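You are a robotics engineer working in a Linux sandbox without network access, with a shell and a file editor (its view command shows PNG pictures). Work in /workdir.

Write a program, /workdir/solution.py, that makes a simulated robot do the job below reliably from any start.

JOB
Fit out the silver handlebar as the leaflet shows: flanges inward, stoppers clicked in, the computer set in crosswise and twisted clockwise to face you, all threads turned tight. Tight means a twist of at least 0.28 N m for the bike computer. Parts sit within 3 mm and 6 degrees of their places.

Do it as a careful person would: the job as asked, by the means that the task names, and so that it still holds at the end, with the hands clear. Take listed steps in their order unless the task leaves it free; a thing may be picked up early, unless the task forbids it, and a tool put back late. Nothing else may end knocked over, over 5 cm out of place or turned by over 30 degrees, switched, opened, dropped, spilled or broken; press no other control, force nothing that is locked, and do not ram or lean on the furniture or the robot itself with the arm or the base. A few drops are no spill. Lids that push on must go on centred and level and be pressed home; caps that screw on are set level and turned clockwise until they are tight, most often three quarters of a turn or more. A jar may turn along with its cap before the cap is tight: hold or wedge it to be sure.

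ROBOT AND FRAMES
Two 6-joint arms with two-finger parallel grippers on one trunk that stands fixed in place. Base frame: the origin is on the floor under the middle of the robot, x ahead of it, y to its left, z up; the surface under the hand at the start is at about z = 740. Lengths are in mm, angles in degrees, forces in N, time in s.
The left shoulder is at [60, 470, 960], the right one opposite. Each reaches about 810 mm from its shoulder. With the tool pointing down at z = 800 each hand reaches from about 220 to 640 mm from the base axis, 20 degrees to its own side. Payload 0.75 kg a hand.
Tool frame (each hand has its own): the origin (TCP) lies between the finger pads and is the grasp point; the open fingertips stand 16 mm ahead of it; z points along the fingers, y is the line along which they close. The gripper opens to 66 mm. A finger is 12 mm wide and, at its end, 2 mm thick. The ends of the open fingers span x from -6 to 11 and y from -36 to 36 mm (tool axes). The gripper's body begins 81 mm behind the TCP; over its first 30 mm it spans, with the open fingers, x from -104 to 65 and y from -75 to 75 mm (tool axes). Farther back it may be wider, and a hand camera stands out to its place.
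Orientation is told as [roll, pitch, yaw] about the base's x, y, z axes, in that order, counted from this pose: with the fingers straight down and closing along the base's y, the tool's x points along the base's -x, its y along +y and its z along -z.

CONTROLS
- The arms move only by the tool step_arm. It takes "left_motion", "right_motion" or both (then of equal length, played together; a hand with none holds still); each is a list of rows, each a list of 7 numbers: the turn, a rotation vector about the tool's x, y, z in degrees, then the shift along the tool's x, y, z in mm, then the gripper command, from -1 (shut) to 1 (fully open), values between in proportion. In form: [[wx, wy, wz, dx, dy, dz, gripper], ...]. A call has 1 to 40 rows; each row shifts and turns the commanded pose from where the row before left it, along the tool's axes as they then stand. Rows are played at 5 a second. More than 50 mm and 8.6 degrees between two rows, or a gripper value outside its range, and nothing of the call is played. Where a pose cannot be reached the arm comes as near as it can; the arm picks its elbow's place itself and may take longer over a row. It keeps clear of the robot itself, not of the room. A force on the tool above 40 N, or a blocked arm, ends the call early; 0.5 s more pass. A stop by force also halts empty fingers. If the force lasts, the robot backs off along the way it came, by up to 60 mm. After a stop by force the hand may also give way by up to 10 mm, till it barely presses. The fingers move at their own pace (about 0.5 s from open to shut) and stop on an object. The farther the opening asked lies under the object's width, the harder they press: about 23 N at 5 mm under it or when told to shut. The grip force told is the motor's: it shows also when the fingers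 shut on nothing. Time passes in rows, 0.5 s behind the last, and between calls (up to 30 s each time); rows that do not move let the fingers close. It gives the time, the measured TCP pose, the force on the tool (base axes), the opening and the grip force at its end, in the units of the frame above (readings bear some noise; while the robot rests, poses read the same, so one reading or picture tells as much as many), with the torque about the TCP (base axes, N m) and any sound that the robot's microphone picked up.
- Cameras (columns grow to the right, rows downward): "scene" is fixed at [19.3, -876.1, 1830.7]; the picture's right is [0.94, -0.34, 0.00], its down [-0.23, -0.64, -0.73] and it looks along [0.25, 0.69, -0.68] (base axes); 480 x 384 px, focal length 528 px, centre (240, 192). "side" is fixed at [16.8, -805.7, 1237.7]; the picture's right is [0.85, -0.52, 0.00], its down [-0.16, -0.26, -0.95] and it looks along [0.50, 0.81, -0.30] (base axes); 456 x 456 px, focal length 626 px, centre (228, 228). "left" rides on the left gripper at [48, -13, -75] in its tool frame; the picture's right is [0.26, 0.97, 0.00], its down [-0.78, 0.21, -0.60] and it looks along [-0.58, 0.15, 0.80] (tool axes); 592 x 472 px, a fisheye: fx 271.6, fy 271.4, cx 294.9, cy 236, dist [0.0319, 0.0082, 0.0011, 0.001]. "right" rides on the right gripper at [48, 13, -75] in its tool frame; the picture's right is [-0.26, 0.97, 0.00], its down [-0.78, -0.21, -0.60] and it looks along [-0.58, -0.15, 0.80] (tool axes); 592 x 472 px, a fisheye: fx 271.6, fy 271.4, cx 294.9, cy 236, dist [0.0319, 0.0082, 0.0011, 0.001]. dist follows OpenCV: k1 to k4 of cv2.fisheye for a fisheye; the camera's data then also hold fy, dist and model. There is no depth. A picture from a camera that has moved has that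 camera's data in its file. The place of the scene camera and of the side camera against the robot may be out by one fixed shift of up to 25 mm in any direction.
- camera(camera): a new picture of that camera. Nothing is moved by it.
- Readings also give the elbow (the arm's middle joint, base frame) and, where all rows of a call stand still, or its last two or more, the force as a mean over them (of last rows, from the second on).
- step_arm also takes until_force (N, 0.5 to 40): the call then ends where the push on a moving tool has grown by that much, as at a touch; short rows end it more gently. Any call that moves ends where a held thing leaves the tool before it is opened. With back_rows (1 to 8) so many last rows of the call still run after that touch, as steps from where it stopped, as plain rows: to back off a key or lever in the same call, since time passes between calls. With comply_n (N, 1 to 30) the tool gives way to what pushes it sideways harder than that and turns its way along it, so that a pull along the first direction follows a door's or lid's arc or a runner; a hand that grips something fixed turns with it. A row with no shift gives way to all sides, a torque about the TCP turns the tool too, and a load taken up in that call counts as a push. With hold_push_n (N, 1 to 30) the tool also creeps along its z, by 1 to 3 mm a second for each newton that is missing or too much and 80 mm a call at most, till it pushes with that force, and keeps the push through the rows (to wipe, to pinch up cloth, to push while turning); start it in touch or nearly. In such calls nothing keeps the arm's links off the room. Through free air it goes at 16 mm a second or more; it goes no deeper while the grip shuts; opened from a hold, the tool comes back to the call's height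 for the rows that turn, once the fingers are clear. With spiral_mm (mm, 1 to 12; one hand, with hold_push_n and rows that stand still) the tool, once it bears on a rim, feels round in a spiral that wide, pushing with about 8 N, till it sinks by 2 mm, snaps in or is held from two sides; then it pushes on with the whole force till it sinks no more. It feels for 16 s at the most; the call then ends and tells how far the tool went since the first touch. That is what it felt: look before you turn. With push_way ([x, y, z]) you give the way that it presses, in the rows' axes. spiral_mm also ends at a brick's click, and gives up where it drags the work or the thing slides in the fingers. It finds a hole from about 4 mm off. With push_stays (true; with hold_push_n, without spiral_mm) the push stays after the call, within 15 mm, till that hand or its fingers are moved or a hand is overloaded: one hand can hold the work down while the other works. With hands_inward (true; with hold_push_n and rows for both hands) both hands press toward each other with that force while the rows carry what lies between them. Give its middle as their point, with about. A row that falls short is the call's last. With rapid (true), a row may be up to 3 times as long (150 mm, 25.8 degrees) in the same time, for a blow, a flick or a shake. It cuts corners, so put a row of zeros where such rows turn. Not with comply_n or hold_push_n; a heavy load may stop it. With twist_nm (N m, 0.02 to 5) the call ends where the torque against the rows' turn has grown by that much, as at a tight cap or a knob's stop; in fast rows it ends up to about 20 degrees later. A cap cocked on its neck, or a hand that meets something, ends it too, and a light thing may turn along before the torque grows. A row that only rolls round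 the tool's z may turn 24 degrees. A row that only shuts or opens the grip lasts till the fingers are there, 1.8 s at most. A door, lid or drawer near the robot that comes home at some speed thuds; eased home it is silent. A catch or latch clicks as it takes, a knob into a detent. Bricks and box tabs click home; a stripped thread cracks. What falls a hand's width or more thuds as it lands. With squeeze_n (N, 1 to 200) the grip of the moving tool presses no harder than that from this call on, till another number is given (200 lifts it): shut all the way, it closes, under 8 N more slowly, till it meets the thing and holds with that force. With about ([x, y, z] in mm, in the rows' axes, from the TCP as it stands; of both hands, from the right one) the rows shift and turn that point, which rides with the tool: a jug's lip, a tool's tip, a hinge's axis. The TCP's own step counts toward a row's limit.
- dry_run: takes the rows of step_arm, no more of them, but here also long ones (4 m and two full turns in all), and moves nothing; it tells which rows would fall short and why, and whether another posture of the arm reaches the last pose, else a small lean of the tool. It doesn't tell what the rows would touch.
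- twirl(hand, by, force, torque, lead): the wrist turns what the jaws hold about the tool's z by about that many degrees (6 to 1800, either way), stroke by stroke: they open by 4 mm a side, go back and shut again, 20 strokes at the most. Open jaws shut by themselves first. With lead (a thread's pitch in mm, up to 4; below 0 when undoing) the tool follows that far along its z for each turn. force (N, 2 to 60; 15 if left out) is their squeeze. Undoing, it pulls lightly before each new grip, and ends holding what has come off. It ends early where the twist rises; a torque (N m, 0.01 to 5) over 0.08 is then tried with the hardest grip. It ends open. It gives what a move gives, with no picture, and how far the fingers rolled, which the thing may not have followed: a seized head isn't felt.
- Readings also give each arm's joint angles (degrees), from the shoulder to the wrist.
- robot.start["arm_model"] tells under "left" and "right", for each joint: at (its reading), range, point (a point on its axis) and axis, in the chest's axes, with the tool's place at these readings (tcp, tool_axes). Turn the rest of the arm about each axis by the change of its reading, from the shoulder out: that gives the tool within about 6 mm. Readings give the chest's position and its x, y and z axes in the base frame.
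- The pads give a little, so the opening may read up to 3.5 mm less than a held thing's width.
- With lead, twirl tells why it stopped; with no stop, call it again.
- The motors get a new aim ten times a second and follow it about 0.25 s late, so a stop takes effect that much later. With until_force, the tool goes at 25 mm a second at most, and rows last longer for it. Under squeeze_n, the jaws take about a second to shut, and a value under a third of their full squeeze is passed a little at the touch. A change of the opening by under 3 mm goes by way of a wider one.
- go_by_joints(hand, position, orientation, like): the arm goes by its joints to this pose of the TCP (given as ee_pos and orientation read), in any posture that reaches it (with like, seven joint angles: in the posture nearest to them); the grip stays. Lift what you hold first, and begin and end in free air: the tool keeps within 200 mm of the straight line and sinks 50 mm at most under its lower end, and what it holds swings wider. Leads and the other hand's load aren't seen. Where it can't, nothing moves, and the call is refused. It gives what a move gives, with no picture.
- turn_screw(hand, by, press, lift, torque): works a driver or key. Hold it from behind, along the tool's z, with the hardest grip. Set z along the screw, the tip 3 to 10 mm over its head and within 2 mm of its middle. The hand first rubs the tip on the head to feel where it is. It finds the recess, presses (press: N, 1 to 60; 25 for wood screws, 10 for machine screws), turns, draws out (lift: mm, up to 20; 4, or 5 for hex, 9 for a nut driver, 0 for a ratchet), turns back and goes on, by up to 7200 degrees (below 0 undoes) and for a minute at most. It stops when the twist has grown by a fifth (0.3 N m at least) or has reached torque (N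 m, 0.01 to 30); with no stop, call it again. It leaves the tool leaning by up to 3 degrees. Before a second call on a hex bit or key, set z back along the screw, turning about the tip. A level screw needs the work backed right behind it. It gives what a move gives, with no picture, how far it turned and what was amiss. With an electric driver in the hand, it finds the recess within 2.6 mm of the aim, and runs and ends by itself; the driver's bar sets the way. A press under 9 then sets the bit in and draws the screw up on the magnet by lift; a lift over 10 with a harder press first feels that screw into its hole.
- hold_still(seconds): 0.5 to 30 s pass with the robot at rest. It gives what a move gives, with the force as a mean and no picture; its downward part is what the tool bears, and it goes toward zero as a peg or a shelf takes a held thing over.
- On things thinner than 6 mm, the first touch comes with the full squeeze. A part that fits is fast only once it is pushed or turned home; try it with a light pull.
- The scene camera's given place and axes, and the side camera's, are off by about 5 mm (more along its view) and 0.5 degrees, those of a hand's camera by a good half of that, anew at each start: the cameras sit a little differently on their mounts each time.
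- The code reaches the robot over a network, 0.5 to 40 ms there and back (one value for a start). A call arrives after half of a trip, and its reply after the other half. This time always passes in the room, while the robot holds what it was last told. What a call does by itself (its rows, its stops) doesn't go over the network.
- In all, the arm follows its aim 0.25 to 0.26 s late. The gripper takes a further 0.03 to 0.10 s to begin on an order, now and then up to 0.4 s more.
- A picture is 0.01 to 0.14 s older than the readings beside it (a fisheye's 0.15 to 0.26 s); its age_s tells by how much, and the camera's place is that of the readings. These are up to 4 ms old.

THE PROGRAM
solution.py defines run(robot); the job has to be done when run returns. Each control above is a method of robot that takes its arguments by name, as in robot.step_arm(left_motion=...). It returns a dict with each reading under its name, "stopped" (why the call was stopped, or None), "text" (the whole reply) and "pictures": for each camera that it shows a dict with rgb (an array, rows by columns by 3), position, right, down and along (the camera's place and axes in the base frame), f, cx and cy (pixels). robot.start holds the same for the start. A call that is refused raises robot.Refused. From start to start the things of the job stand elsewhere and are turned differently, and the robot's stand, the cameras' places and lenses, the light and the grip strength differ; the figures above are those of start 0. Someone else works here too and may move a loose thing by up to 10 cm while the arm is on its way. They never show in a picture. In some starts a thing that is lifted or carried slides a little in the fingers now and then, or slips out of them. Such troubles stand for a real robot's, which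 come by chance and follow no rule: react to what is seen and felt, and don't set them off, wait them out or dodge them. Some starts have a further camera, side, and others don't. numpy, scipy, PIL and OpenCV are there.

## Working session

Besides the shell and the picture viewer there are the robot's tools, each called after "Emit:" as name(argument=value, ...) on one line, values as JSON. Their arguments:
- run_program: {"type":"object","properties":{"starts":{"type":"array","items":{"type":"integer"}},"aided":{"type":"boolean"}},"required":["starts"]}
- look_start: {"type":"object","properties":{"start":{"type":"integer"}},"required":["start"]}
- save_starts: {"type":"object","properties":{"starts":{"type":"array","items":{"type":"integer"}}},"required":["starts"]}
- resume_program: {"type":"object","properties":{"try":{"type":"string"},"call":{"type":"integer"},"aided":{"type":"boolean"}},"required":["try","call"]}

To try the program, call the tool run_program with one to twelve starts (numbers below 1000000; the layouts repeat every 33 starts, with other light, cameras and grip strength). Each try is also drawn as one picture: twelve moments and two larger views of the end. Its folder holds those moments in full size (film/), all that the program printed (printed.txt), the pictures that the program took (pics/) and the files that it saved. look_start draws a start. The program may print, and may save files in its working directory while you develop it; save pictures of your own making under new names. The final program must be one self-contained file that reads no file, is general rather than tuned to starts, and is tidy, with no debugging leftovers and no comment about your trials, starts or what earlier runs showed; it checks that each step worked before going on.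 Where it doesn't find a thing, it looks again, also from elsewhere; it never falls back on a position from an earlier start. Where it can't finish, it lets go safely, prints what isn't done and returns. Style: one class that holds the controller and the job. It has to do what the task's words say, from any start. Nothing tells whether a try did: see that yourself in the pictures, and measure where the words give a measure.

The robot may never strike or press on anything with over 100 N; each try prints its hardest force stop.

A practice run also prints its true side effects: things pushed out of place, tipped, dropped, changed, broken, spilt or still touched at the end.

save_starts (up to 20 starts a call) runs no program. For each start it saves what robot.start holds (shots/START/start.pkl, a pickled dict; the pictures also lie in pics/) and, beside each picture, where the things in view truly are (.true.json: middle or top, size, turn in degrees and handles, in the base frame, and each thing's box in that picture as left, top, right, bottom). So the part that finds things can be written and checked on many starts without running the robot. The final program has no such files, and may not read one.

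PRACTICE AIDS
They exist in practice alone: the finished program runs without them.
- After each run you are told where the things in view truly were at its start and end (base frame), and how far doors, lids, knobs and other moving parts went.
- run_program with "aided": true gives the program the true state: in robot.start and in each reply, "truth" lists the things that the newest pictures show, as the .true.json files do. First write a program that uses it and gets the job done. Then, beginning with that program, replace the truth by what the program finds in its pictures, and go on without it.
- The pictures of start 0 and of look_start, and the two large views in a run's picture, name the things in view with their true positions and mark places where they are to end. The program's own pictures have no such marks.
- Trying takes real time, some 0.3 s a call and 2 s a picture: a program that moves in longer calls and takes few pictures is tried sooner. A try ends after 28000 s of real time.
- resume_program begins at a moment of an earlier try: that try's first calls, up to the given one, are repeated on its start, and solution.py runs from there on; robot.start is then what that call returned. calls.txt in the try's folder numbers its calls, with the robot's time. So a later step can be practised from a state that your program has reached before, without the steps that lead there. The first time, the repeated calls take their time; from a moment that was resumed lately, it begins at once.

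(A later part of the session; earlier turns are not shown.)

```bash
cd /workdir && cat src/30_vision.py src/35_find.py src/45_survey.py
```

```text
    # ------------------------------------------------------------------ fitting outlines

    def unhidden(self, view):
        """The pixels that show the room rather than the hand or the lens's rim."""
        if "free" not in view:
            lens, seat = view["lens"], self.mount[view["hand"]]
            size = view["rgb"].shape[1::-1]
            grid = np.stack(np.meshgrid(np.linspace(0, size[0], 74), np.linspace(0, size[1], 59)), -1)
            rays = to_rays(lens, grid)
            margin = np.minimum(rays @ seat[2, :3] - 0.2, rays[..., 2] - 0.44).astype(np.float32)
            free = (cv2.resize(margin, size) > 0).astype(np.uint8)
            for side in (-1, 1):
                for piece in FINGER:
                    corners = apply(inverse(seat), (np.array(piece) + EY * view["width"] / 2) * [1, side, 1])
                    flat = corners[:, :2] / np.maximum(corners[:, 2:], 1)
                    hull = unit(corners[cv2.convexHull(flat.astype(np.float32), returnPoints=False)[:, 0]])
                    edge = np.linspace(hull, np.roll(hull, -1, 0), 8, axis=1).reshape(-1, 3)
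                    cv2.fillPoly(free, [np.round(to_pixels(lens, edge)).astype(np.int32)], 0)
            view["free"] = cv2.erode(free, np.ones((5, 5), np.uint8))
        return view["free"]

    def in_sight(self, view, pixels):
        return sample(cv2.copyMakeBorder(self.unhidden(view), 1, 1, 1, 1, cv2.BORDER_CONSTANT, value=0), pixels + 1)

    def balanced(self, view):
        """The picture scaled so that the table's grey is one in each channel."""
        rgb = view["rgb"].astype(np.float32)
        usable = rgb[::4, ::4][self.unhidden(view)[::4, ::4] > 0] + 1
        tint = np.log(usable[:, :2] / usable[:, 1:])
        grey = (np.abs(tint) < 0.2).all(1) & (usable[:, 1] > 45) & (usable.max(1) < 245)
        grey &= (np.abs(tint - np.median(tint[grey], axis=0)) < 0.05).all(1)
        return rgb / np.median(usable[grey], axis=0)

    def evidence(self, view, colour):
        """A picture that is the higher the more a pixel has this colour."""
        if colour not in view:
            rgb = view["plain"] if "plain" in view else cv2.GaussianBlur(self.balanced(view), (0, 0), 0.6)
            red, green, blue = np.moveaxis(rgb, -1, 0)
            light = rgb.mean(2)
            view[colour] = {"blue": lambda: np.clip((blue - red) / (light + 0.25), 0, 1),
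                            "orange": lambda: np.clip((red - green) / (light + 0.25) - 0.15, 0, 1),
                            "dark": lambda: np.clip(1.2 - 1.2 * rgb.max(2), 0, 1),
                            "white": lambda: np.clip(light - 0.4, 0, 1.2),
                            "display": lambda: np.clip(6 * green - 3 * (red + blue), 0, 1) * (light > 0.8),
                            "plain": lambda: rgb,
                            "metal": lambda: 1.5 * np.log(rgb + 0.2)}[colour]()
        return view[colour]

    def edges(self, solid, T, view, reach):
        """For each outline point in sight: its direction, how far off the picture's edge is (mm), pixels per mm, contrast."""
        local = inverse(self.camera(view)) @ T
        points, normals = outline(solid, inverse(local)[:3, 3])
        pixels = to_pixels(view["lens"], apply(local, points))
        across = (to_pixels(view["lens"], apply(local, points + 0.1 * normals)) - pixels) / 0.1
        scale = np.linalg.norm(across, axis=1)
        seen = self.in_sight(view, pixels[:, None] + unit(across)[:, None] * np.array([[-2], [2]])).min(1) > 0
        if seen.sum() < 4:
            return None
        points, normals, pixels, across, scale = (a[seen] for a in (points, normals, pixels, across, scale))
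        half = int(np.ceil(2 * np.clip(reach * np.median(scale), 1.5, 30)))
        steps = np.arange(-half - 6, half + 7) / 2
        probes = pixels[:, None] + steps[:, None] * unit(across)[:, None]
        sideways = unit(across)[:, None, ::-1] * [1, -1]
        fall, change = (np.mean([sample(self.evidence(view, colour), probes + k * sideways) for k in (-1, 0, 1)], axis=0)
                        for colour in (solid["colour"], "plain"))
        fall, change = fall[:, :-4] - fall[:, 4:], change[:, :-4] - change[:, 4:]
        if fall.ndim == 3:
            fall = np.linalg.norm(fall - gaussian_filter1d(fall, 4, axis=1), axis=2)
        fall = fall * (minimum_filter1d(self.in_sight(view, probes), 5, axis=1)[:, 2:-2] > 0)
        fall = (fall * (fall >= maximum_filter1d(fall, 3, axis=1)))[:, 4:-4]
        rows, best = np.arange(len(fall)), (fall / (1 + (2 * steps[6:-6] / half) ** 2)).argmax(1)
        # The colour score finds the edge; the plain colours, which blur evenly, place it.
        near = change[rows[:, None], best[:, None] + np.arange(1, 8)]
        near = (near * unit(near[:, 2:5].sum(1))[:, None]).sum(2)
        peak = near[:, 1:-1].argmax(1)
        before, top, after = (near[rows, peak + k] for k in range(3))
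        between = np.clip((after - before) / np.maximum(2 * top - before - after, 1e-6), -1, 1) / 2
        return points, normals, (steps[6:-6][best] + (peak - 2 + between) / 2) / scale, scale, fall[rows, best]

    def fit(self, solid, guess, views, spread, axes=np.eye(4), reaches=(6, 4, 2.5, 1.5, 1, 0.7)):
        """Lays the solid's outline on the pictures' edges; gives its pose and the share of the outline that is met.

        spread holds the guess's uncertainty along and about the axes of that frame, in mm and degrees."""
        T, share = guess, 0.0
        own = np.kron(np.eye(2), axes[:3, :3].T @ guess[:3, :3])
        firmness = own.T @ np.diag((np.array(spread) * np.repeat([1, DEG], 3)) ** -2.0) @ own
        for reach in reaches:
            found = [e for e in (self.edges(solid, T, view, reach) for view in views) if e]
            if not found:
                return guess, 0.0
            points, normals, off, scale, contrast = (np.concatenate(column) for column in zip(*found))
            J = np.c_[normals, np.cross(points, normals)]
            trust = np.clip(contrast / 0.15, 0, 1) ** 2 * (contrast > 0.03)
            noise = np.maximum(0.5 / scale + 0.1, reach / 4)
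            gone, x = difference(inverse(guess) @ T, np.eye(4)), np.zeros(6)
            for width in (3, 2, 1.5, 1.5):
                weight = trust / (1 + ((off - J @ x) / (width * noise)) ** 2) ** 2 / (8 * noise ** 2)
                x = np.linalg.solve(J.T @ (J * weight[:, None]) + firmness, J.T @ (weight * off) - firmness @ gone)
            T = T @ nudged(np.eye(4), x)
            share = (trust * (np.abs(off - J @ x) < 2 * noise)).sum() / max(len(off), 25)
        return T, share


    # ------------------------------------------------------------------ finding things

    def patches(self, solid, views, low, high):
        """Middle and long axis of each place in this box where the pictures agree on the solid's colour, best first."""
        colour, radius = solid["patch"]
        xs, ys, zs = (np.arange(a, b, step) for a, b, step in zip(low, high, (3, 3, 8)))
        points = np.stack(np.meshgrid(zs, xs, ys, indexing="ij"), -1)[..., [1, 2, 0]]
        total, weights = np.zeros(points.shape[:3]), np.full(points.shape[:3], 0.02)
        for view in views:
            local = apply(inverse(self.camera(view)), points).astype(np.float32)
            pixels = to_pixels(view["lens"], local)
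            weight = self.in_sight(view, pixels) * (200 / np.linalg.norm(local, axis=-1)) ** 3
            total += weight * sample(self.evidence(view, colour), pixels)
            weights += weight
        mean = total / weights
        score = gaussian_filter(mean, (0, radius / 3, radius / 3)) - gaussian_filter(mean, (0, radius, radius))
        tops = np.argwhere((score == maximum_filter(score, (9, int(radius * 2.5), int(radius * 2.5)))) & (score > 0.1))
        found = []
        for k, i, j in tops[np.argsort(-score[tuple(tops.T)])]:
            near = np.linalg.norm(points[k] - points[k, i, j], axis=-1) < max(4 * radius, 7 * radius - 21)
            pieces = label(near & (gaussian_filter(mean[k], 1) > 0.6 * gaussian_filter(mean[k], radius / 3)[i, j]))[0]
            inside = points[k][(pieces == pieces[i, j]) & near]
            long = np.linalg.eigh(np.cov(inside[:, :2].T))[1][:, 1]
            found.append((inside.mean(0) if radius > 10 else points[k, i, j], np.arctan2(long[1], long[0])))
        return found

    def best_views(self, point, views, count=4):
        """The views that show this point largest, with nothing of the hand or the stand before it."""
        scores = []
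        for view in views:
            camera = self.camera(view)
            local = apply(inverse(camera), point + 12 * np.vstack([np.eye(3), -np.eye(3)]))
            seen = self.in_sight(view, to_pixels(view["lens"], local)[None]).mean()
            way = camera[:3, 3] - point
            hidden = distances(self.stand_blocks, point + unit(way) * np.arange(45, np.linalg.norm(way), 8)[:, None]).min() < 4
            scores.append(seen ** 2 * (0.3 if hidden else 1) / np.linalg.norm(way))
        return [views[k] for k in np.argsort(scores)[::-1][:count] if scores[k] > 0.4 * max(scores)]

    def find(self, solid, views, low, high, count=1):
        """Poses of up to that many such things in this box."""
        found = []
        for middle, long in self.patches(solid, views, low, high)[:count + 6]:
            if any(np.linalg.norm(middle - T[:3, 3]) < 20 for T, _ in found):
                continue
            near = self.best_views(middle, views)
            best, share = None, 0.0
            for tilt, yaw, height in solid["postures"]:
                guess = frame(about(2, long + yaw * DEG) @ about(1, tilt * DEG), (*middle[:2], TABLE + height))
                T, met = self.fit(solid, guess, near, (6, 6, 6, 2, 2, 20), reaches=(8, 6, 4, 2.5, 1.5, 1, 0.7))
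                if met > share:
                    best, share = T, met
                if share > 0.85 and (solid is not GRIP or yaw):
                    break
            self.note(solid, middle, best, share)
            if share > 0.5:
                found.append((self.right_way_round(solid, best, near), share))
            if sum(share > 0.75 for _, share in found) == count:
                break
        return [T for T, _ in sorted(found, key=lambda entry: -entry[1])[:count]]

    def right_way_round(self, solid, T, views):
        """The computer's outline looks alike from both ends; its red mark lies below the display."""
        if solid is not COMPUTER:
            return T
        marks = apply(T, [(end * x, y, 0) for end in (1, -1) for x in (27, 29, 31) for y in (-5, 0, 5)])
        red = sum(sample(self.evidence(view, "orange"), to_pixels(view["lens"], apply(inverse(self.camera(view)), marks))[None])
                  for view in views).reshape(2, -1).sum(1)
        return T if red[1] > red[0] else T @ frame(about(2, np.pi))

    def locate_stand(self, views):
        """Finds the computer mount and both ends of the bar."""
        for mount in self.find(MOUNT, views, (450, -300, TABLE + 122), (800, 300, TABLE + 160), 2):
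            for yaw in sorted(np.arange(-30, 30.1, 1.5), key=abs):
                S = frame(about(2, yaw * DEG), mount[:3, 3])
                fits = {}
                for hand in HANDS:
                    guess = S @ bar_end(SIDE[hand])
                    near = self.best_views(apply(guess, 30 * EZ), views)
                    fits[hand] = self.fit(BAR_END, guess, near, (6, 4, 5, 0.5, 1, 0.1), guess, (8, 6, 4, 2.5, 1.5, 1, 0.7))
                    self.note(BAR_END, guess[:3, 3], *fits[hand])
                if min(share for _, share in fits.values()) > 0.45:
                    self.ends = {hand: T for hand, (T, _) in fits.items()}
                    across = (self.ends["left"] - self.ends["right"])[:3, 3]
                    self.stand = axis_frame(mount[:3, 3], EZ, across)
                    self.stand_blocks = stand_blocks(self.stand)
                    return True
        return False

    def locate_leaflet(self, points):
        """The leaning leaflet behind the bar as an obstacle, from matched points; without them, as near as it can stand."""
        local = apply(inverse(self.stand), points)
        local = local[(np.abs(local - (90, 0, 0)) < (170, 340, 120)).all(1)]
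        best, middle, slope = 15, np.array([45.0, 0, 0]), about(1, -54 * DEG)
        for yaw in np.arange(-24, 24.1, 2) * DEG:
            R = about(2, yaw) @ about(1, -54 * DEG)
            depth = local @ R[:, 2]
            for level in np.arange(-130, -15, 4):
                flat = np.abs(depth - level) < 5
                if flat.sum() > best:
                    best, slope = flat.sum(), R
                    middle = R @ [0, np.percentile(local[flat] @ R[:, 1], (3, 97)).mean(), level]
        return block(self.stand @ frame(slope, middle) @ frame(p=(0, 0, -30)), (230, 250, 33))

    # ------------------------------------------------------------------ surveying the table

    def move_both(self, position, yaw, lean):
        """Takes both hands to mirrored poses high over the table."""
        goals = {hand: self.joints(hand, downward(np.multiply(position, (1, SIDE[hand], 1)), -SIDE[hand] * yaw, lean)) for hand in HANDS}
        if self.follow({hand: self.spaced(hand, [self.true_q(hand), goals[hand]], 30, 7) for hand in HANDS}):
            raise RuntimeError("a hand was stopped while looking round")

    def survey(self, shift=(0, 0, 0)):
        """Pictures of the whole table from both hands."""
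        self.opening = dict.fromkeys(HANDS, OPEN)
        views = []
        for position, yaw, lean in SURVEY:
            self.move_both(np.add(position, shift), yaw, lean)
            self.play({hand: [self.aim[hand]] for hand in HANDS})
            views += [self.look(hand, rested=True) for hand in HANDS]
        self.move_both(*PARKED)
        return views

    def park(self, hand):
        position, yaw, lean = PARKED
        self.travel(hand, downward(np.multiply(position, (1, SIDE[hand], 1)), -SIDE[hand] * yaw, lean))

    def get_bearings(self):
        """Calibrates the arms and finds the stand, the leaflet and the parts."""
        views, seats = [], dict(self.mount)
        for shift in ((0, 0, 0), (-25, -30, 30), (-10, 35, 50)):
            views = views[-20:] + self.survey(shift)
            self.mount = dict(seats)
            agreeing, points = self.calibrate(views)
            if agreeing > 100 and self.locate_stand(views):
                break
        else:
            raise RuntimeError("the handlebar was not found")
        neighbours = [block(self.stand @ frame(p=(0, side * (off + 400), -140)), (600, 400, height))
                      for side in (-1, 1) for off, height in ((520, 55), (640, 200))]
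        self.fixed = ROOM + self.stand_blocks + [self.locate_leaflet(points)] + neighbours
        self.take_stock(views)

    def take_stock(self, views):
        """Finds the parts that still lie on the table."""
        y = self.stand[1, 3]
        self.parts = [part for part in self.parts if part.get("fitted")]
        for solid, count in ((GRIP, 2), (COLLAR, 4), (STOPPER, 2), (COMPUTER, 1)):
            count -= sum(part["solid"] is solid for part in self.parts)
            found = self.find(solid, views, (195, y - 520, TABLE + 8), (660, y + 520, TABLE + 42), count) if count else []
            self.parts += [{"solid": solid, "pose": T} for T in found]
        for T in (part["pose"] for part in self.parts if part["solid"] is GRIP and 26 < part["pose"][2, 3] - TABLE < 40):
            T = axis_frame(T[:3, 3], T[:3, 2] * (1, 1, 0), EZ)
            self.rests = [old for old in self.rests if np.linalg.norm(old[:3, 3] - T[:3, 3]) > 150] + [T]
        self.fixtures = self.fixed + [b for T in self.rests for b in rest_blocks(T)]
```

```bash
cd /workdir && cat src/40_plan.py src/50_pick.py src/55_bar.py src/dev_base.py src/e6.py src/e5.py
```

```text
    # ------------------------------------------------------------------ planning

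    def obstacles(self, skip=None):
        lying = [part for part in self.parts if part is not skip and part["pose"] is not None]
        return self.fixtures + [b for part in lying for b in blocks_of(part["solid"], part["pose"])]

    def leeway(self, hand, q):
        """By how many degrees the arm stays clear of its limits and of a straight elbow or wrist."""
        motors = q - self.offset[hand]
        room = np.minimum(motors - self.limits[hand][0], self.limits[hand][1] - motors).min(-1) - 4 * DEG
        return np.min([room, q[..., 2] - 13 * DEG, q[..., 4] - 15 * DEG, 140 * DEG - np.abs(q[..., 3])], axis=0) / DEG

    def gaps(self, hand, q, width, blocks, load=None):
        """For sets of joint angles: the room left round the fingertips with their load, and round the rest of the arm."""
        elbow, wrist, T, _ = self.chain(hand, q)
        fingers = np.vstack([(FINGER_BALLS + [0, width / 2, 0, 0]) * [1, side, 1, 1] for side in (-1, 1)])
        front = fingers[:, 2] > -20
        tips = fingers[front] if load is None else np.vstack([fingers[front], load])
        balls = np.vstack([tips, fingers[~front], HAND_BALLS])
        points = balls[:, :3] @ np.swapaxes(T[..., :3, :3], -1, -2) + T[..., None, :3, 3]
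        forearm = wrist[..., None, :] + np.linspace(0.15, 1, 6)[:, None] * (elbow - wrist)[..., None, :]
        room = distances(blocks, np.concatenate([points, forearm], -2)) - np.r_[balls[:, 3], np.full(6, 38)]
        return room[..., :len(tips)].min(-1), room[..., len(tips):].min(-1)

    def load(self, hand):
        part = self.held[hand]
        return None if part is None else balls_of(part["solid"], part["in_hand"])

    def width(self, hand):
        return max(self.opening[hand], self.reply[hand + "_width"])

    def route(self, hand, goal):
        """A joint path to the goal that keeps clear of everything known, slower where it is tight; or None."""
        start, blocks = self.true_q(hand), self.obstacles()

        def room(q):
            return np.minimum(*self.gaps(hand, q, self.width(hand), blocks, self.load(hand)))

        ends = self.pose(hand, np.array([start, goal]))
        ends_room = room(np.array([start, goal]))

        def passable(a, b):
            q = np.array([a] + self.spaced(hand, [a, b], 14, 5))
            away = np.linalg.norm(self.pose(hand, q)[:, None, :3, 3] - ends[:, :3, 3], axis=-1)
            return (room(q) > np.minimum(25, (ends_room - 1.5 + 0.15 * away).min(1))).all()

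        nodes, way = np.array([start, goal]), [0, 1]
        if not passable(start, goal):
            chance = np.random.default_rng(0)
            vias = [shifted(T, by) for T in ends for d in (25, 60, 120, 200) for by in (d * EZ, -d * T[:3, 2], d * (EZ - EX) / 1.4, -d * EX)]
            for share in chance.uniform(-0.1, 1.1, 60):
                T = self.pose(hand, start + share * (goal - start))
                vias.append(frame(turn(chance.normal(0, 0.15, 3)) @ T[:3, :3], (*(T[:2, 3] + chance.normal((-30, 0), 50)), chance.uniform(880, 1060))))
            vias = self.joints(hand, np.array(vias))
            nodes = np.vstack([nodes, vias[(self.leeway(hand, vias) > 0) & (room(vias) > min(25, ends_room.min()))]])
            cost = np.linalg.norm((nodes[:, None] - nodes) * [5, 5, 4, 1.5, 2, 1], axis=-1) + 0.3
            passed = set()
            while True:
                length, before = dijkstra(cost, indices=1, return_predecessors=True)
                if np.isinf(length[0]):
                    return None
                way = [0]
                while way[-1] != 1:
                    way.append(before[way[-1]])
                for i, j in zip(way[:-1], way[1:]):
                    if (i, j) not in passed and not passable(nodes[i], nodes[j]):
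                        cost[i, j] = cost[j, i] = np.inf
                        break
                    passed.add((i, j))
                else:
                    break
        path = np.array([start] + self.spaced(hand, nodes[way], 5, 1.1))
        rows = np.r_[0, np.cumsum(1 / np.clip(room(path[1:]) / 7, 2, 6.5))]
        at = np.linspace(0, rows[-1], int(np.ceil(rows[-1])) + 1)[1:]
        return np.stack([np.interp(at, rows, angles) for angles in path.T], -1)

    def travel(self, hand, T):
        """Takes the tool to T through free air."""
        goal = self.joints(hand, T)
        path = self.route(hand, goal) if self.leeway(hand, goal) > -2 else None
        if path is None:
            raise RuntimeError(f"the {hand} hand finds no free way")
        if self.follow({hand: path}):
            raise RuntimeError(f"the {hand} hand was stopped on its way")

    @staticmethod
    def approach(T, distances_off):
        """Tool poses that lie back from T along the fingers."""
        return T[..., None, :, :] @ frame(p=-np.array(distances_off)[:, None] * EZ)

    @staticmethod
    def crowding(tips, body):
        """The cost of passing with only so much room round the fingertips and round the arm."""
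        cost = 0.6 * np.maximum(4 - tips, 0) ** 2 + (np.maximum(20 - body, 0) / 4) ** 2
        return np.where((tips > -1) & (body > 2), cost, np.inf)

    def best_grasp(self, hand, part, grasps, costs):
        """Of these tool poses, the one that takes the part with most room: its cost, its number and the opening for it."""
        q = self.joints(hand, self.approach(grasps, (0, 12, 28, 48, 70)))
        leeway = self.leeway(hand, q).min(1)
        costs = costs + (np.maximum(20 - leeway, 0) / 10) ** 2
        queue = [k for k in np.argsort(costs) if leeway[k] > 0 and grasps[k, 2, 2] < -0.25]
        blocks, across = np.array(self.obstacles(part)), part["solid"]["across"]
        best = (np.inf, None, None)
        while queue and costs[queue[0]] < best[0]:
            some, queue = np.array(queue[:40]), queue[40:]
            tips, body = self.gaps(hand, q[some, 0], across - 2, blocks)
            possible = self.crowding(tips, body) < np.inf
            some, shut = some[possible], tips[possible]
            for slack, price in ((16, 0), (9, 2)) if len(some) else ():
                tips, body = (gap.min(1) for gap in self.gaps(hand, q[some], across + slack, blocks))
                cost = costs[some] + price + self.crowding(np.minimum(tips, shut), body)
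                if cost.min() < best[0]:
                    best = (cost.min(), some[cost.argmin()], across + slack)
        return best if best[0] < np.inf else None

    def threading(self, hand, in_hand, stations):
        """The best way for this hand to carry a part, held like that, along the bar: its cost and its tool pose at the bar's end."""
        rolls = np.arange(-48, 49, 8.0)
        upright = inverse(axis_frame(in_hand[:3, 3], in_hand[:3, 2], -EZ))
        at_end = self.ends[hand] @ frame(about(2, rolls * DEG)) @ upright
        q = self.joints(hand, frame(p=np.outer(stations, self.ends[hand][:3, 2])) @ at_end[:, None])
        tips, body = (gap.min(1) for gap in self.gaps(hand, q, RELEASE, self.fixtures))
        leeway = self.leeway(hand, q).min(1)
        cost = (rolls / 30) ** 2 + self.crowding(tips, body + 4) + (np.maximum(30 - leeway, 0) / 10) ** 2
        cost[leeway < 0] = np.inf
        return cost.min(), at_end[cost.argmin()]

    @staticmethod
    def holds(solid):
        """Ways to hold a round part, as (along, pitch, depth, cost); best with no finger ahead of the face that it is seated on."""
        if solid is GRIP:
            return [(along, pitch, depth, ((along - 15) / 25) ** 2 + (pitch / 25) ** 2 + (depth - 3) / 4)
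                    for along in (-25, 0, 20) for pitch in (-20, 0, 20, 40) for depth in (3, 7, 10)]
        face, best = (4.4, 12) if solid is COLLAR else (4.3, 45)
        ways = []
        for pitch in (-45, -20, 0, 12, 28, 45, 60):
            for depth in (3, 7, 10):
                sin, cos = np.sin(pitch * DEG), np.cos(pitch * DEG)
                flush = face - max(6 * cos + (15 - depth) * sin, (11.5 - 0.24 * depth) * cos - 8 * sin)
                price = ((pitch - best) / 25) ** 2 + abs(depth - (3 if pitch < 20 and pitch > -10 else 7)) / 4
                ways += [(max(flush, -6), pitch, depth, price + max(-6 - flush, 0)), (0, pitch, depth, price + 6)]
        return ways

    def plan_round(self, hand, part, seat):
        """How to take a round part so that it can be put on the bar at that seat."""
        solid = part["solid"]
        rolls = np.arange(0, 360, 5.0)
        poses, grasps, costs = [], [], []
        for along, pitch, depth, price in self.holds(solid):
            in_hand = inverse(holding(np.eye(4), along, 0, pitch, depth))
            price += self.threading(hand, in_hand, np.linspace(-solid["tubes"][-1][1] - 25, seat, 3))[0]
            for pose in [part["pose"], part["pose"] @ frame(about(1, np.pi))][:1 + (solid is COLLAR)] if price < np.inf else ():
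                T = pose @ frame(about(2, rolls * DEG)) @ inverse(in_hand)
                poses += [pose] * len(rolls)
                grasps += list(T)
                costs += list(price + 8 * T[:, 2, 1] ** 2 + 1.5 * np.maximum(T[:, 1, 0] * SIDE[hand], 0))
        best = self.best_grasp(hand, part, np.array(grasps), np.array(costs)) if grasps else None
        return best and {"cost": best[0], "hand": hand, "part": part, "pose": poses[best[1]], "tool": grasps[best[1]], "opening": best[2]}

    # ------------------------------------------------------------------ picking up

    def refit(self, part, views):
        """Measures a lying part anew; tells whether it is still about where it was."""
        solid, best = part["solid"], (None, 0.0)
        for reaches in ((4, 2.5, 1.5, 1, 0.7), (10, 7, 5, 3, 2, 1, 0.7)):
            best = max(best, self.fit(solid, part["pose"], views, (6, 6, 3, 2, 2, 10), reaches=reaches), key=lambda fit: fit[1])
            if best[1] > 0.7:
                break
        self.note(solid, part["pose"][:3, 3], *best)
        if best[1] > 0.5:
            part["pose"] = best[0]
        return best[1] > 0.5

    def pick(self, plan):
        """Takes the part as planned, looking at it twice on the way in, and draws it clear."""
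        hand, part = plan["hand"], plan["part"]
        name, part["pose"] = part["solid"]["name"], plan["pose"]
        in_hand, views = inverse(plan["tool"]) @ part["pose"], []
        self.opening[hand] = plan["opening"]
        self.travel(hand, self.approach(plan["tool"], [70])[0])
        for off in (24, 0):
            views.append(self.look(hand))
            if not self.refit(part, views):
                raise LookupError(f"the {name} is not where it was")
            T = part["pose"] @ inverse(in_hand)
            if self.slide(hand, self.approach(T, [off])[0], 10 if off else 5):
                raise RuntimeError(f"the {hand} hand was stopped on its way to the {name}")
        self.settle(hand, T, 1.0, 3)
        self.tell(hand, "at", T)
        width = self.fingers(hand, 0)
        if abs(width - part["solid"]["across"] + 2) > 4.5:
            self.fingers(hand, plan["opening"])
            self.slide(hand, self.approach(T, [70])[0])
            raise LookupError(f"the fingers did not close on the {name}")
        part["in_hand"] = inverse(self.tool(hand)) @ part["pose"]
        part["in_hand"][1, 3] = 0
        part["pose"], self.held[hand] = None, part
        raised = shifted(self.tool(hand), 7 * EZ)
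        self.slide(hand, raised, 5)
        self.slide(hand, self.approach(raised, [55])[0])

    def check_hold(self, hand, view):
        """Measures how the part lies in the fingers."""
        part, tool = self.held[hand], self.pose(hand, view["q"] + self.offset[hand])
        best = (None, 0.0)
        for x, z, angle in ((0, 0, 0), (0, 6, 0), (6, 0, 0), (-6, 0, 0), (0, -6, 0), (0, 0, 15), (0, 0, -15), (0, 4, 30), (0, 4, -30)):
            guess = tool @ frame(about(1, angle * DEG), (x, 0, z)) @ part["in_hand"]
            best = max(best, self.fit(part["solid"], guess, [view], (4, 0.7, 4, 3, 10, 3), tool, (4, 2.5, 1.5, 1, 0.7)), key=lambda fit: fit[1])
            if best[1] > 0.6:
                break
        self.note(part["solid"], apply(tool, part["in_hand"][:3, 3]), *best)
        if best[1] > 0.35:
            part["in_hand"] = inverse(tool) @ best[0]
        return best[1] > 0.35

    # ------------------------------------------------------------------ fitting out the bar

    def on_bar(self, hand, s):
        return self.ends[hand] @ frame(p=s * EZ)

    def station(self, hand, T):
        """How far in from the bar's end T lies."""
        return (inverse(self.ends[hand]) @ T)[2, 3]

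    def sight_end(self, hand):
        """Measures the bar's end closely, with the camera of the hand that will work on it."""
        self.opening[hand], views = OPEN, []
        for roll in (-15, 30, 5):
            self.travel(hand, self.approach(holding(self.ends[hand], 5, SIDE[hand] * roll, 15), [40])[0])
            views.append(self.look(hand))
        T, share = self.fit(BAR_END, self.ends[hand], views, (4, 4, 4, 0.5, 0.7, 0.1), self.ends[hand])
        self.note(BAR_END, self.ends[hand][:3, 3], T, share)
        if share > 0.4:
            self.ends[hand] = axis_frame(T[:3, 3], T[:3, 2], EZ)

    def measure_on_bar(self, hand, solid, view, guesses):
        """The pose of a part on the bar as this view shows it, or None."""
        shape = dict(solid, shaft=11.1, tubes=solid["tubes"][:2])
        fits = [self.fit(shape, self.on_bar(hand, s), [view], (1.5, 1.5, 5, 0.7, 0.7, 0.1), self.ends[hand], (4, 2.5, 1.5, 1, 0.7))
                for s in guesses]
        T, share = max(fits, key=lambda fit: fit[1])
        self.note(shape, self.on_bar(hand, guesses[0])[:3, 3], T, share)
        return T if share > 0.4 else None

    def thread(self, hand, seat):
        """Carries the held part to the bar's end and feels it on."""
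        part, axis = self.held[hand], self.ends[hand][:3, 2]
        front = part["solid"]["tubes"][-1][1]
        for spiral in (4, 6, 9):
            cost, T = self.threading(hand, part["in_hand"], np.linspace(-front - 25, seat, 3))
            if cost == np.inf:
                break
            self.travel(hand, shifted(T, (-front - 20) * axis))
            aim = T @ part["in_hand"]
            self.check_hold(hand, self.look(hand))
            T = shifted(aim @ inverse(part["in_hand"]), (-front - 5) * axis)
            self.slide(hand, T, 4)
            self.settle(hand, T, 0.8, 2)
            self.tell(hand, "pre", T)
            self.look(hand)
            self.play({hand: [self.aim[hand]] * 3}, hold_push_n=6, spiral_mm=spiral, push_way=[float(v) for v in part["in_hand"][:3, 2]])
            self.anchor(hand)
            self.tell(hand, "spiral", T)
            if self.station(hand, self.tool(hand) @ part["in_hand"]) > min(8 - front, seat - 3):
                return True
            self.slide(hand, shifted(self.tool(hand), -18 * axis), 5, free=False)
        return False

    def push_home(self, hand, seat):
        """Slides the held part along the bar until it bears, and lets it go; gives the station that the arm felt."""
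        part, axis = self.held[hand], self.ends[hand][:3, 2]
        start = self.tool(hand)
        begin = self.station(hand, start @ part["in_hand"])
        for beyond in (14, 30):
            self.slide(hand, shifted(start, (seat + beyond - begin) * axis), 7, free=False)
            reached = self.station(hand, self.tool(hand) @ part["in_hand"])
            self.tell(hand, "home %.1f" % (reached - seat), shifted(start, (seat - begin) * axis))
            if reached > seat - 1 and (part["solid"] is not STOPPER or "snap" in self.heard):
                break
        self.slide(hand, shifted(self.tool(hand), -0.5 * axis), free=False)
        self.held[hand] = None
        self.fingers(hand, RELEASE)
        part["fitted"], part["pose"] = True, self.on_bar(hand, min(reached, seat))
        self.slide(hand, self.approach(self.tool(hand), [40])[0])
        return reached


import pickle, time, os
np.set_printoptions(precision=2,suppress=True,linewidth=200)
class Counted:
    def __init__(s,robot,n=0): s.r=robot; s.n=n; s.start=robot.start; s.Refused=getattr(robot,'Refused',Exception)
    def __getattr__(s,name):
        f=getattr(s.r,name)
        def g(**k):
            s.n+=1; r=f(**k)
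            if 'truth' in r: s.truth=r['truth']
            return r
        return g
class Dev(HandlebarJob):
    def __init__(s,robot):
        s.hist=[]; s.views=[]; s.t0=time.time()
        super().__init__(Counted(robot)); s.start={k:v for k,v in robot.start.items()}
    def take(s,reply):
        super().take(reply)
        s.hist.append(({k:v for k,v in reply.items() if k not in('pictures','truth')},{h:s.aim[h].copy() for h in HANDS},{h:s.q[h].copy() for h in HANDS}))
        if reply['stopped']: print('  STOPPED',s.robot.n,reply['stopped'][:150])
    def look(s,hand,rested=False):
        v=super().look(hand,rested); v['n']=len(s.views); v['time']=s.reply['time_s']; v['call']=s.robot.n; v['truth']=s.robot.__dict__.get('truth'); s.views.append(v); return v
    def dump(s,name='log.pkl'):
        keep=('hand','rgb','q','width','lens','fix','n','time','call','truth')
        for v in s.views:
            for k in list(v):
                if k not in keep: del v[k]
        d={k:v for k,v in s.__dict__.items() if k!='robot'}; d['calls']=s.robot.n
        pickle.dump(d,open(name,'wb'))
    def mark(s,name): s.dump(name+'.pkl'); print('MARK',name,'call',s.robot.n,'t',s.reply['time_s'])
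    @classmethod
    def resume(c,robot,path):
        s=c.__new__(c); s.__dict__.update(pickle.load(open('/workdir/runs/'+path+'.pkl','rb'))); s.robot=Counted(robot,s.calls)
        if 'sag' in s.__dict__:
            del s.sag; s.anchored={}
            for h in HANDS: s.anchor(h)
        return s
    def note(s,solid,middle,T,share): s.__dict__.setdefault('notes',[]).append((solid['name'],middle,T,share))
    def tell(s,h,tag,T=None):
        print(' ',tag,'#%d'%s.robot.n,s.tool(h)[:3,3] if T is None else difference(s.tool(h),T)*np.repeat([1,1/DEG],3),'F',s.reply[h+'_force'],'w',s.reply[h+'_width'])
    def say(s,h,tag='',ref=None):
        r=s.reply; T=s.tool(h); t=r['text']; snd=[l for l in t.split('\n') if 'sound' in l or 'heard' in l]
        print(tag,'#%d'%s.robot.n,T[:3,3] if ref is None else difference(inverse(ref[0])@T,inverse(ref[0])@ref[1])*np.repeat([1,1/DEG],3),'F',np.array(r[h+'_force']) if ref is None else np.array(r[h+'_force'])@ref[0][:3,:3],'w',r[h+'_width'],*snd)
def run(robot):
    j=Dev(robot)
    try: body(j)
    finally: j.dump()
def body(j):
    j.get_bearings(); j.mark('cal'); print([p['solid']['name'][:3] for p in j.parts])
    for h in HANDS:
        j.sight_end(h); print(h,j.notes[-1][2][:3,3]-j.notes[-1][1],j.notes[-1][3])
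        for name,solid,seat in SEATS:
            free=sorted([p for p in j.parts if p['solid'] is solid and not p.get('fitted')],key=lambda p:-SIDE[h]*p['pose'][1,3])
            if name=='inner collar': free=sorted(free[:2],key=lambda p:-p['pose'][1,3])
            plan=j.plan_round(h,free[0],seat); part=free[0]; k=len(j.notes); j.heard=''
            print(h,name,'cost %.1f'%plan['cost'],plan['opening'],(inverse(plan['tool'])@plan['pose'])[:3,2:].T.ravel())
            j.pick(plan)
            assert j.thread(h,seat)
            s=j.push_home(h,seat)
            T=j.measure_on_bar(h,solid,j.look(h),[seat,min(s,seat)-6])
            print('  gap',None if T is None else (inverse(j.on_bar(h,seat))@T)[:3,3],j.heard,[(np.round(n[2][:3,3]-n[1],1).tolist(),round(float(n[3]),2)) for n in j.notes[k:]])
        j.park(h)
    j.mark('bar')
exec(open('/workdir/src/ex_lib.py').read())
def run(robot):
    j=Dev.resume(robot,'007_start13/cal')
    try: body(j)
    finally: j.dump()
def flat(T): return frame(about(2,np.arctan2(T[1,0],T[0,0])),T[:3,3])
def hold(C,lean,x=0,z=-3): return C@downward([x,0,z],0,lean)@frame(p=(-3.5,0,-6))
def body(j):
    h='right'; M=frame(p=[567.5,-117,877]); V=[]
    go(j,{h:downward([400,-300,1050],30,10)})
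    for yaw,lean in ((0,30),(70,30),(35,20)):
        go(j,{h:shifted(hold(M@frame(about(2,yaw*DEG)),lean),[0,0,70])}); V.append(snap(j,h))
        M,sh=j.fit(MOUNT,M,V,[5,5,5,1,1,.1]); M=frame(p=M[:3,3]); print('M',M[:3,3],sh)
    C=frame(about(2,112*DEG),[443.2,-284.8,757.5]); V=[]; LEAN=25
    go(j,{h:downward([400,-300,1050],90,10)})
    for up,le in ((130,0),(60,25),(30,25)):
        go(j,{h:shifted(hold(C,le),[0,0,up])}); V.append(snap(j,h))
        C,sh=j.fit(COMPUTER,C,V,[5,5,5,1,1,5]); C=flat(C); print('C',C[:3,3],sh)
    G=hold(C,LEAN); j.slide(h,G,5); j.settle(h,G,1,3); j.say(h,'at',(C,G)); j.look(h)
    print(j.fingers(h,0)); I=inverse(j.tool(h))@C
    j.slide(h,shifted(G,[0,0,40])); go(j,{h:shifted(G,[-10,0,200])}); v=snap(j,h)
    F,sh=j.fit(COMPUTER,j.tool(h)@I,[v],[2,2,2,5,5,5]); F=inverse(j.tool(h))@F; print('inhand',difference(inverse(I)@F,np.eye(4))*np.repeat([1,1/DEG],3),sh); I=F
    at=lambda z,yaw: M@frame(about(2,yaw*DEG),[0,0,z])@inverse(I)
    go(j,{h:at(80,90)}); j.slide(h,at(40,90)); j.I=I; j.M=M; j.mark('c')
    def rep(tag):
        j.look(h); T=inverse(M)@j.tool(h)@I; e=Rotation.from_matrix(T[:3,:3]).as_euler('xyz',degrees=True); r=j.reply
        print(tag,T[:3,3],e,'F',j.F,'Tq',j.Q,tr(j,'bike computer',M[:3,3]),j.snd)
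    def do(T,step=5,ts=4,**o):
        j.follow({h:j.line(h,T,step,ts)},free=False,**o); r=j.reply; j.F=r[h+'_force']; j.Q=r[h+'_wrist_torque']; j.snd=[l for l in r['text'].split('\n') if 'sound' in l or 'heard' in l]
    for z in (25,20,15,10,5,0):
        do(at(z,90),3); rep('z%d'%z)
    for yaw in range(80,-45,-10):
        do(at(0,yaw)); rep('yaw%d'%yaw)
    j.fingers(h,66); rep('open')
    j.slide(h,shifted(j.tool(h),[0,0,50])); snap(j,h); rep('up')
```

```bash
cd /workdir && cat util.py && ls runs runs/016_start26 && cat runs/016_start28/printed.txt | head -80
```

```text
import os; os.environ.setdefault('OMP_NUM_THREADS','1'); os.environ.setdefault('OPENBLAS_NUM_THREADS','1')
from job import *
import re, glob, json, sys
class FakeRobot:
    def __init__(s,start): s.start=start
def load(run,fresh=True,name="log"):
    d=pickle.load(open(f'/workdir/runs/{run}/{name}.pkl','rb'))
    j=Dev(FakeRobot(d["start"]))
    if fresh: j.views=d['views']; j.hist=d['hist']
    else: j.__dict__.update(d)
    return j
def truth(n):
    th={}
    for f in glob.glob(f'/workdir/shots/{n%33}/pics/*.true.json'):
        for t in json.load(open(f))['things']: th[(t['name'],tuple(t['centre']))]=t
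    return list(th.values())
def show(ims,cols,name='a',sc=1):
    ims=[cv2.resize(i,None,fx=sc,fy=sc,interpolation=cv2.INTER_AREA if sc<1 else cv2.INTER_CUBIC) if sc!=1 else i for i in ims]
    H=max(i.shape[0] for i in ims); W=max(i.shape[1] for i in ims); rows=(len(ims)+cols-1)//cols
    M=np.zeros((rows*H,cols*W,3),np.uint8)
    for k,i in enumerate(ims): M[k//cols*H:k//cols*H+i.shape[0],k%cols*W:k%cols*W+i.shape[1]]=i if i.ndim==3 else i[...,None]
    cv2.imwrite(f'/workdir/view/{name}.png',M[:,:,::-1])
def loadcal(run):
    j=load(run); j.offset,j.mount,fx=pickle.load(open(f'/workdir/cal_{run}.pkl','rb'))
    for v,f in zip(j.views,fx): v['fix']=f
    return j
def bright(im,g=0.55): return (255*(im/255.)**g).astype(np.uint8)
def overlay(j,solid,T,v,size=None,sc=3,g=0.7,pad=15,im=None):
    L=inverse(j.camera(v))@T; P,N=outline(solid,inverse(L)[:3,3]); px=to_pixels(v['lens'],apply(L,P))
    lo=np.maximum(px.min(0)-pad,0).astype(int); hi=np.minimum(px.max(0)+pad,[591,471]).astype(int)
    if (hi-lo).min()<8: return None
    if size: sc=size/(hi-lo).max()
    im=cv2.resize((bright(v['rgb'],g) if im is None else im)[lo[1]:hi[1],lo[0]:hi[0]],None,fx=sc,fy=sc,interpolation=cv2.INTER_CUBIC)
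    for p in (px-lo+.5)*sc-.5: cv2.circle(im,(int(p[0]*8),int(p[1]*8)),8,(0,255,0),-1,cv2.LINE_AA,3)
    cv2.putText(im,str(v.get('n','')),(2,12),0,.45,(255,255,0),1)
    return im
def load5(run):
    import geo0
    V,X=geo0.load(run); j=loadcal('006_start13'); j.views=[]
    for n,p in enumerate(V):
        j.views.append({'hand':p['h'],'rgb':np.array(p['rgb']),'width':66.,'lens':j.lens['left'],'pose':frame(p['R'],p['C']),'n':n})
    j.camera=lambda v:v['pose']
    return j
def tposes(things):
    out=[]
    for t in things:
        c=np.array(t['centre'],float); y=t['yaw']*DEG
        if abs(c[1])>560: continue
        ax=np.array([-np.sin(y),np.cos(y),0])
        if t['name']=='lock collar': out.append(('collar',COLLAR,axis_frame(c,ax,EZ)))
        if t['name']=='flanged grip': out.append(('grip',GRIP,axis_frame(c,ax,EZ)))
        if t['name']=='bar end stopper': out.append(('stopper',STOPPER,axis_frame(c+[0,0,9],-EZ,EY)))
        if t['name']=='bike computer': out.append(('computer',COMPUTER,frame(about(2,y+np.pi/2),c+[0,0,10])))
    return out
def nearest(j,solid,T,n=4,views=None):
    sc=[]
    for v in views or j.views:
        e=j.edges(solid,T,v,1)
        if e: sc.append((len(e[0])*np.median(e[3]),v['n'],v))
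    return [s[2] for s in sorted(sc,key=lambda s:-s[0])[:n]]
def shapefit(make,p,groups,its=5,spread=(5,5,5,10,10,.1),prior=1.):
    # groups: list of [j,T,views]; joint Gauss-Newton over shape and poses
    p=np.array(p,float); p0=p.copy()
    for it in range(its):
        S=make(p); n=len(p); H=np.zeros((n+6*len(groups),)*2); g=np.zeros(len(H)); H[:n,:n]=np.eye(n)/prior**2; g[:n]=(p0-p)/prior**2; rs=[]
        for gi,G in enumerate(groups):
            j,T,V=G; T,sh=j.fit(S,T,V,spread,(2.5,1.5,1,.7,.7)); G[1]=T
            idx=np.r_[:n,n+6*gi:n+6*gi+6]; H[idx[n:],idx[n:]]+=(np.array(spread)*np.repeat([1,DEG],3))**-2.
            for v in V:
                e=j.edges(S,T,v,1)
                if not e: continue
                P,N,off,sc,con=e; eye=(inverse(T)@j.camera(v))[:3,3]; Js=[]
                for k in range(n):
                    P2,N2=outline(make(p+.1*np.eye(n)[k]),eye); d=np.linalg.norm(P[:,None]-P2[None],axis=2); b=d.argmin(1)
                    Js.append(((P2[b]-P)*N).sum(1)/.1*(d.min(1)<.3))
                J=np.c_[np.array(Js).T,N,np.cross(P,N)]; noise=.4/sc+.05; w=np.clip(con/.15,0,1)**2/(1+(off/1.5/noise)**2)**2/(4*noise**2)
                H[np.ix_(idx,idx)]+=J.T@(J*w[:,None]); g[idx]+=J.T@(w*off); rs+=list(np.abs(off*sc)[con>.1])
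        x=np.linalg.solve(H,g); p=p+x[:n]
        for gi,G in enumerate(groups): G[1]=G[1]@nudged(np.eye(4),x[n+6*gi:n+6*gi+6])
    print(p,'+-',np.sqrt(np.diag(np.linalg.inv(H)))[:n],'median px',np.median(rs))
    return p
def render(j,v,blocks,box=None,sc=2,g=.6):
    x0,y0,x1,y1=box or (0,0,592,472)
    px=np.stack(np.meshgrid(np.arange(x0,x1,1.),np.arange(y0,y1,1.)),-1); C=j.camera(v); R=(to_rays(v['lens'],px)@C[:3,:3].T).reshape(-1,3); t=np.full(len(R),10.); act=np.arange(len(R))
    for _ in range(40):
        d=np.concatenate([distances(blocks,C[:3,3]+R[a]*t[a,None]) for a in np.array_split(act,max(1,len(act)//20000))]); t[act]+=d; act=act[(d>.05)&(t[act]<900)]
        if not len(act): break
    t=np.minimum(t,900).reshape(px.shape[:2]).astype(np.float32)
    e=(np.abs(cv2.Laplacian(t,cv2.CV_32F))>3)&(t<=cv2.blur(t,(3,3)))
    im=cv2.resize(bright(v['rgb'],g)[y0:y1,x0:x1],None,fx=sc,fy=sc,interpolation=cv2.INTER_CUBIC)
    ys,xs=np.nonzero(e); im[ys*sc+sc//2,xs*sc+sc//2]=(0,255,0)
    cv2.putText(im,str(v.get('n','')),(2,12),0,.45,(255,255,0),1)
    return im
def world(n):
    j=load('006_start13'); M=pickle.load(open('/workdir/mounts.pkl','rb'))[n]; th=truth(n)
    j.stand=frame(p=[*M,881]); j.stand_blocks=stand_blocks(j.stand); j.ends={h:j.stand@bar_end(SIDE[h]) for h in HANDS}
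    lf=[t for t in th if t['name']=='handlebar leaflet']
    c,y=(np.array(lf[0]['centre'])-[20,0,0],lf[0]['yaw']+90) if lf else (np.array([M[0]+30,M[1],873]),0)
    j.fixtures=ROOM+j.stand_blocks+[block(frame(about(2,y*DEG)@about(1,-54*DEG),c)@frame(p=(0,0,-30)),(230,250,33))]
    rests=[t for t in th if 'grip rest' in t['name']]
    for nm,so,T in tposes(th):
        if abs(T[1,3]-M[1])>500: continue
        if so in (GRIP,COLLAR):
            r=min(rests,key=lambda r:abs(np.cross([np.cos(r['yaw']*DEG),np.sin(r['yaw']*DEG),0],T[:3,3]-r['centre'])[2])+.3*np.linalg.norm(T[:3,3]-r['centre']))
            T=axis_frame(T[:3,3],-np.array([np.cos(r['yaw']*DEG),np.sin(r['yaw']*DEG),0]),EZ)
            if so is GRIP: j.fixtures+=rest_blocks(T)
        if so is COMPUTER: T=shifted(T,[0,0,-2])
        if so is STOPPER and T[2,3]<761.5: T=frame(about(2,-51*DEG-np.pi/2)@about(1,112*DEG),T[:3,3]-[0,0,7])
        j.parts.append({'solid':so,'pose':T})
    return j
runs:
002_start1
004_start1
005_start1
005_start7
006_start0
006_start13
006_start24
006_start3
006_start41
006_start55
007_start13
008_start13
009_start13
010_start13
011_start13
012_start13
013_start13
014_start13
015_start13
016_start22
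016_start26
016_start28

runs/016_start26:
bar.pkl
cal.pkl
calls.txt
film
film.png
log.pkl
pics
printed.txt
solution.py
MARK cal call 41 t 36.1
['gri', 'gri', 'col', 'col', 'col', 'col', 'sto', 'sto', 'com']
right [ 1.08 -0.91  0.99] 0.8711043
right inner collar cost 1.4 46 [ 1.   -0.    0.    8.92  0.    7.  ]
  at #59 [ 0.47 -0.19 -0.1   0.06 -0.04 -0.07] F [-0.4, -0.2, 0.2] w 45.9
  pre #68 [ 0.13 -0.27  0.28 -0.14  0.16 -0.09] F [-4.7, -0.6, -0.2] w 29.1
  spiral #71 [ 7.91 76.45  0.06 -0.3  -0.21  1.25] F [-3.8, -2.5, -0.5] w 29.1
  home -0.1 #72 [ 0.53 -0.01 -1.15 -1.44  1.41 -0.66] F [-18.8, -14.8, 7.0] w 29.1
  gap [ 0.71 -0.31 -0.23]  [([0.5, -1.7, 0.2], 1.0), ([0.0, 0.3, 1.2], 1.0), ([0.6, -0.3, 0.0], 1.0), ([-0.7, -0.1, -0.3], 0.68)]
right grip cost 1.0 46 [  1.    0.    0.  -16.5   0.    7. ]
  at #86 [ 0.63 -0.31  0.07  0.   -0.   -0.12] F [1.6, 1.9, -1.0] w 46.2
  pre #95 [ 0.55  0.09 -0.18  0.05 -0.15  0.07] F [-1.8, -0.4, -2.1] w 29.8
  STOPPED 98 stopped in row 3 (right hand): it sank and bears again, or is held from two sides; the commanded pose is now the measured one
  spiral #98 [ 2.79 23.53  0.43 -0.3   0.24  0.68] F [0.9, 0.7, -1.2] w 29.8
  home -1.0 #99 [-0.6  -0.76 -1.14 -1.18  1.15 -0.94] F [-13.3, -9.8, 5.7] w 29.8
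  gap [ 0.44  0.76 -0.43]  [([0.7, -1.2, 0.3], 0.96), ([0.1, -0.1, 0.6], 0.93), ([0.4, -0.6, -0.2], 0.76), ([-0.5, -0.4, 0.8], 0.79)]
right outer collar cost 0.4 46 [0.88 0.   0.47 7.61 0.   9.18]
  at #111 [ 0.47 -0.3  -0.59  0.25  0.14 -0.25] F [0.0, -0.6, 1.3] w 45.8
  pre #118 [ 0.37 -0.36  0.16 -0.08 -0.38 -0.  ] F [-3.5, -0.5, 1.2] w 28.9
  STOPPED 121 stopped in row 3 (right hand): it sank and bears again, or is held from two sides; the commanded pose is now the measured one
  spiral #121 [ 0.13  9.7  -0.77 -0.91  0.15 -1.31] F [0.0, 2.0, -4.0] w 29.0
  pre #128 [ 0.33 -0.54 -0.14  0.1  -0.05 -0.29] F [2.4, -0.7, 0.1] w 29.0
  STOPPED 131 stopped in row 3 (right hand): it sank and bears again, or is held from two sides; the commanded pose is now the measured one
  spiral #131 [ 0.62 13.84 -1.34 -0.28  0.71 -0.92] F [-1.6, 0.8, -0.5] w 29.0
  home -1.4 #132 [ 0.24 -1.39 -0.41 -0.2   0.55 -0.85] F [-10.5, -9.2, 7.6] w 29.0
  home 1.5 #133 [ 0.61  1.55 -2.34 -1.01  1.07 -1.62] F [-17.3, -16.0, 9.8] w 29.0
  gap [-0.09 -0.22 -1.73]  [([1.2, -0.5, -0.4], 0.94), ([-0.1, -0.4, 0.7], 0.88), ([0.2, 0.3, -0.7], 0.84), ([0.2, -0.1, -0.4], 1.0), ([-0.1, -1.7, -0.2], 1.0)]
right stopper cost 0.9 46 [ 0.71  0.    0.71  7.46 -0.   10.96]
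  at #146 [-0.28 -0.48  0.17  0.13 -0.42  0.3 ] F [1.4, -0.5, 1.0] w 46.0
  pre #155 [-12.55 -16.88 -34.42 -12.55  94.68 -80.8 ] F [0.9, -1.3, -1.9] w 28.3
  spiral #158 [  0.66  -8.11 -57.11 -12.49  93.77 -80.99] F [-2.3, -0.1, 0.2] w 28.3
  pre #165 [  1.32  -1.63 -56.42 -13.22  93.08 -80.11] F [-0.3, 0.8, -1.5] w 28.3
  spiral #168 [ 27.87  11.25 -93.34 -11.87  92.2  -80.13] F [0.0, -1.8, 8.4] w 28.3
  pre #176 [ 52.81  47.06 -63.94 -18.56  81.02 -73.06] F [-1.9, 0.6, -0.8] w 28.3
  spiral #179 [ 77.62  57.44 -94.02 -18.1   79.96 -71.53] F [-4.8, 2.6, 9.2] w 28.3
  home 33.3 #180 [ 3.75 33.14  0.02  0.    0.   -0.1 ] F [-5.4, 1.7, 9.1] w 28.3
  home 33.5 #181 [ 4.84 33.34  0.12 -0.43  0.61 -1.13] F [-10.0, -3.0, 13.3] w 28.3
  gap None  [([-0.1, -0.6, 0.9], 0.96), ([-0.4, -0.0, -0.2], 0.95), ([-0.8, -0.1, -0.2], 0.96), ([0.0, -0.2, 0.0], 0.95), ([-0.1, 0.1, -0.1], 1.0), ([-0.4, -2.7, -0.0], 0.17)]
left [-0.8   0.22 -0.29] 0.9744166
left inner collar cost 2.3 46 [ 1.   -0.   -0.    8.92  0.    7.  ]
  at #203 [-0.1  -0.28 -0.71  0.13  0.06 -0.05] F [1.2, -0.4, 1.5] w 46.0
  pre #212 [0.84 0.78 0.12 0.17 0.07 0.06] F [4.4, -1.4, -1.6] w 28.9
  spiral #215 [  6.39 -67.8    1.18   0.17  -0.08   0.01] F [-4.0, 3.2, -2.1] w 28.9
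  home 2.0 #216 [ 1.74 -1.95 -3.17  1.29  1.11  0.79] F [-15.5, 14.7, 4.5] w 27.9
  gap [-0.08 -0.16 -0.97]  [([-1.0, 0.4, -1.2], 0.99), ([0.2, -0.2, 0.6], 0.95), ([-0.7, -0.3, 0.9], 0.99), ([-0.2, 1.0, -0.2], 0.58)]
left grip cost 2.5 46 [  1.    0.   -0.  -16.5  -0.    7. ]
  at #228 [-0.25  0.58  0.17  0.1   0.32 -0.08] F [-1.2, 2.0, 0.8] w 46.0
  pre #237 [ 0.14 -0.77  0.53  0.17 -0.08 -0.28] F [-4.4, 0.6, -0.7] w 30.0
  STOPPED 240 stopped in row 3 (left hand): it sank and bears again, or is held from two sides; the commanded pose is now the measured one
  spiral #240 [  1.06 -19.64   2.38   1.32   0.17   1.98] F [-0.3, 0.3, -1.4] w 30.0
  STOPPED 241 stopped in row 11 (left hand): the force on the tool passed its limit at 40 N (the readings are from after the stop); the commanded pose is now the me
  home -102.3 #241 [ -9.03 101.51  -5.52   3.9    3.62   2.79] F [3.1, -2.3, 2.4] w 30.1
  STOPPED 242 stopped in row 11 (left hand): the force on the tool passed its limit at 40 N (the readings are from after the stop); the commanded pose is now the me
  home -100.9 #242 [-9.14 99.87 -6.13  6.32  5.99  4.46] F [1.1, -0.7, 4.5] w 29.9
  gap [  -0.25    0.85 -107.78]  [([-0.7, 0.1, 0.1], 0.96), ([0.0, 0.0, 0.4], 0.95), ([-0.4, 0.2, -0.9], 0.84), ([-11.0, 107.2, 0.8], 0.81)]
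left outer collar cost 1.2 46 [ 1.    0.    0.    8.92 -0.    7.  ]
  at #254 [0.31 0.4  0.31 0.15 0.05 0.05] F [-1.0, 2.3, 1.8] w 46.1
Traceback (most recent call last):
  File "solution.py", line 1153, in run
    try: body(j)
         ~~~~^^^
  File "solution.py", line 1165, in body
    assert j.thread(h,seat)
           ~~~~~~~~^^^^^^^^
  File "solution.py", line 1074, in thread
    self.travel(hand, shifted(T, (-front - 20) * axis))
    ~~~~~~~~~~~^^^^^^^^^^^^^^^^^^^^^^^^^^^^^^^^^^^^^^^^
  File "solution.py", line 850, in travel
    raise RuntimeError(f"the {hand} hand finds no free way")
RuntimeError: the left hand finds no free way
```

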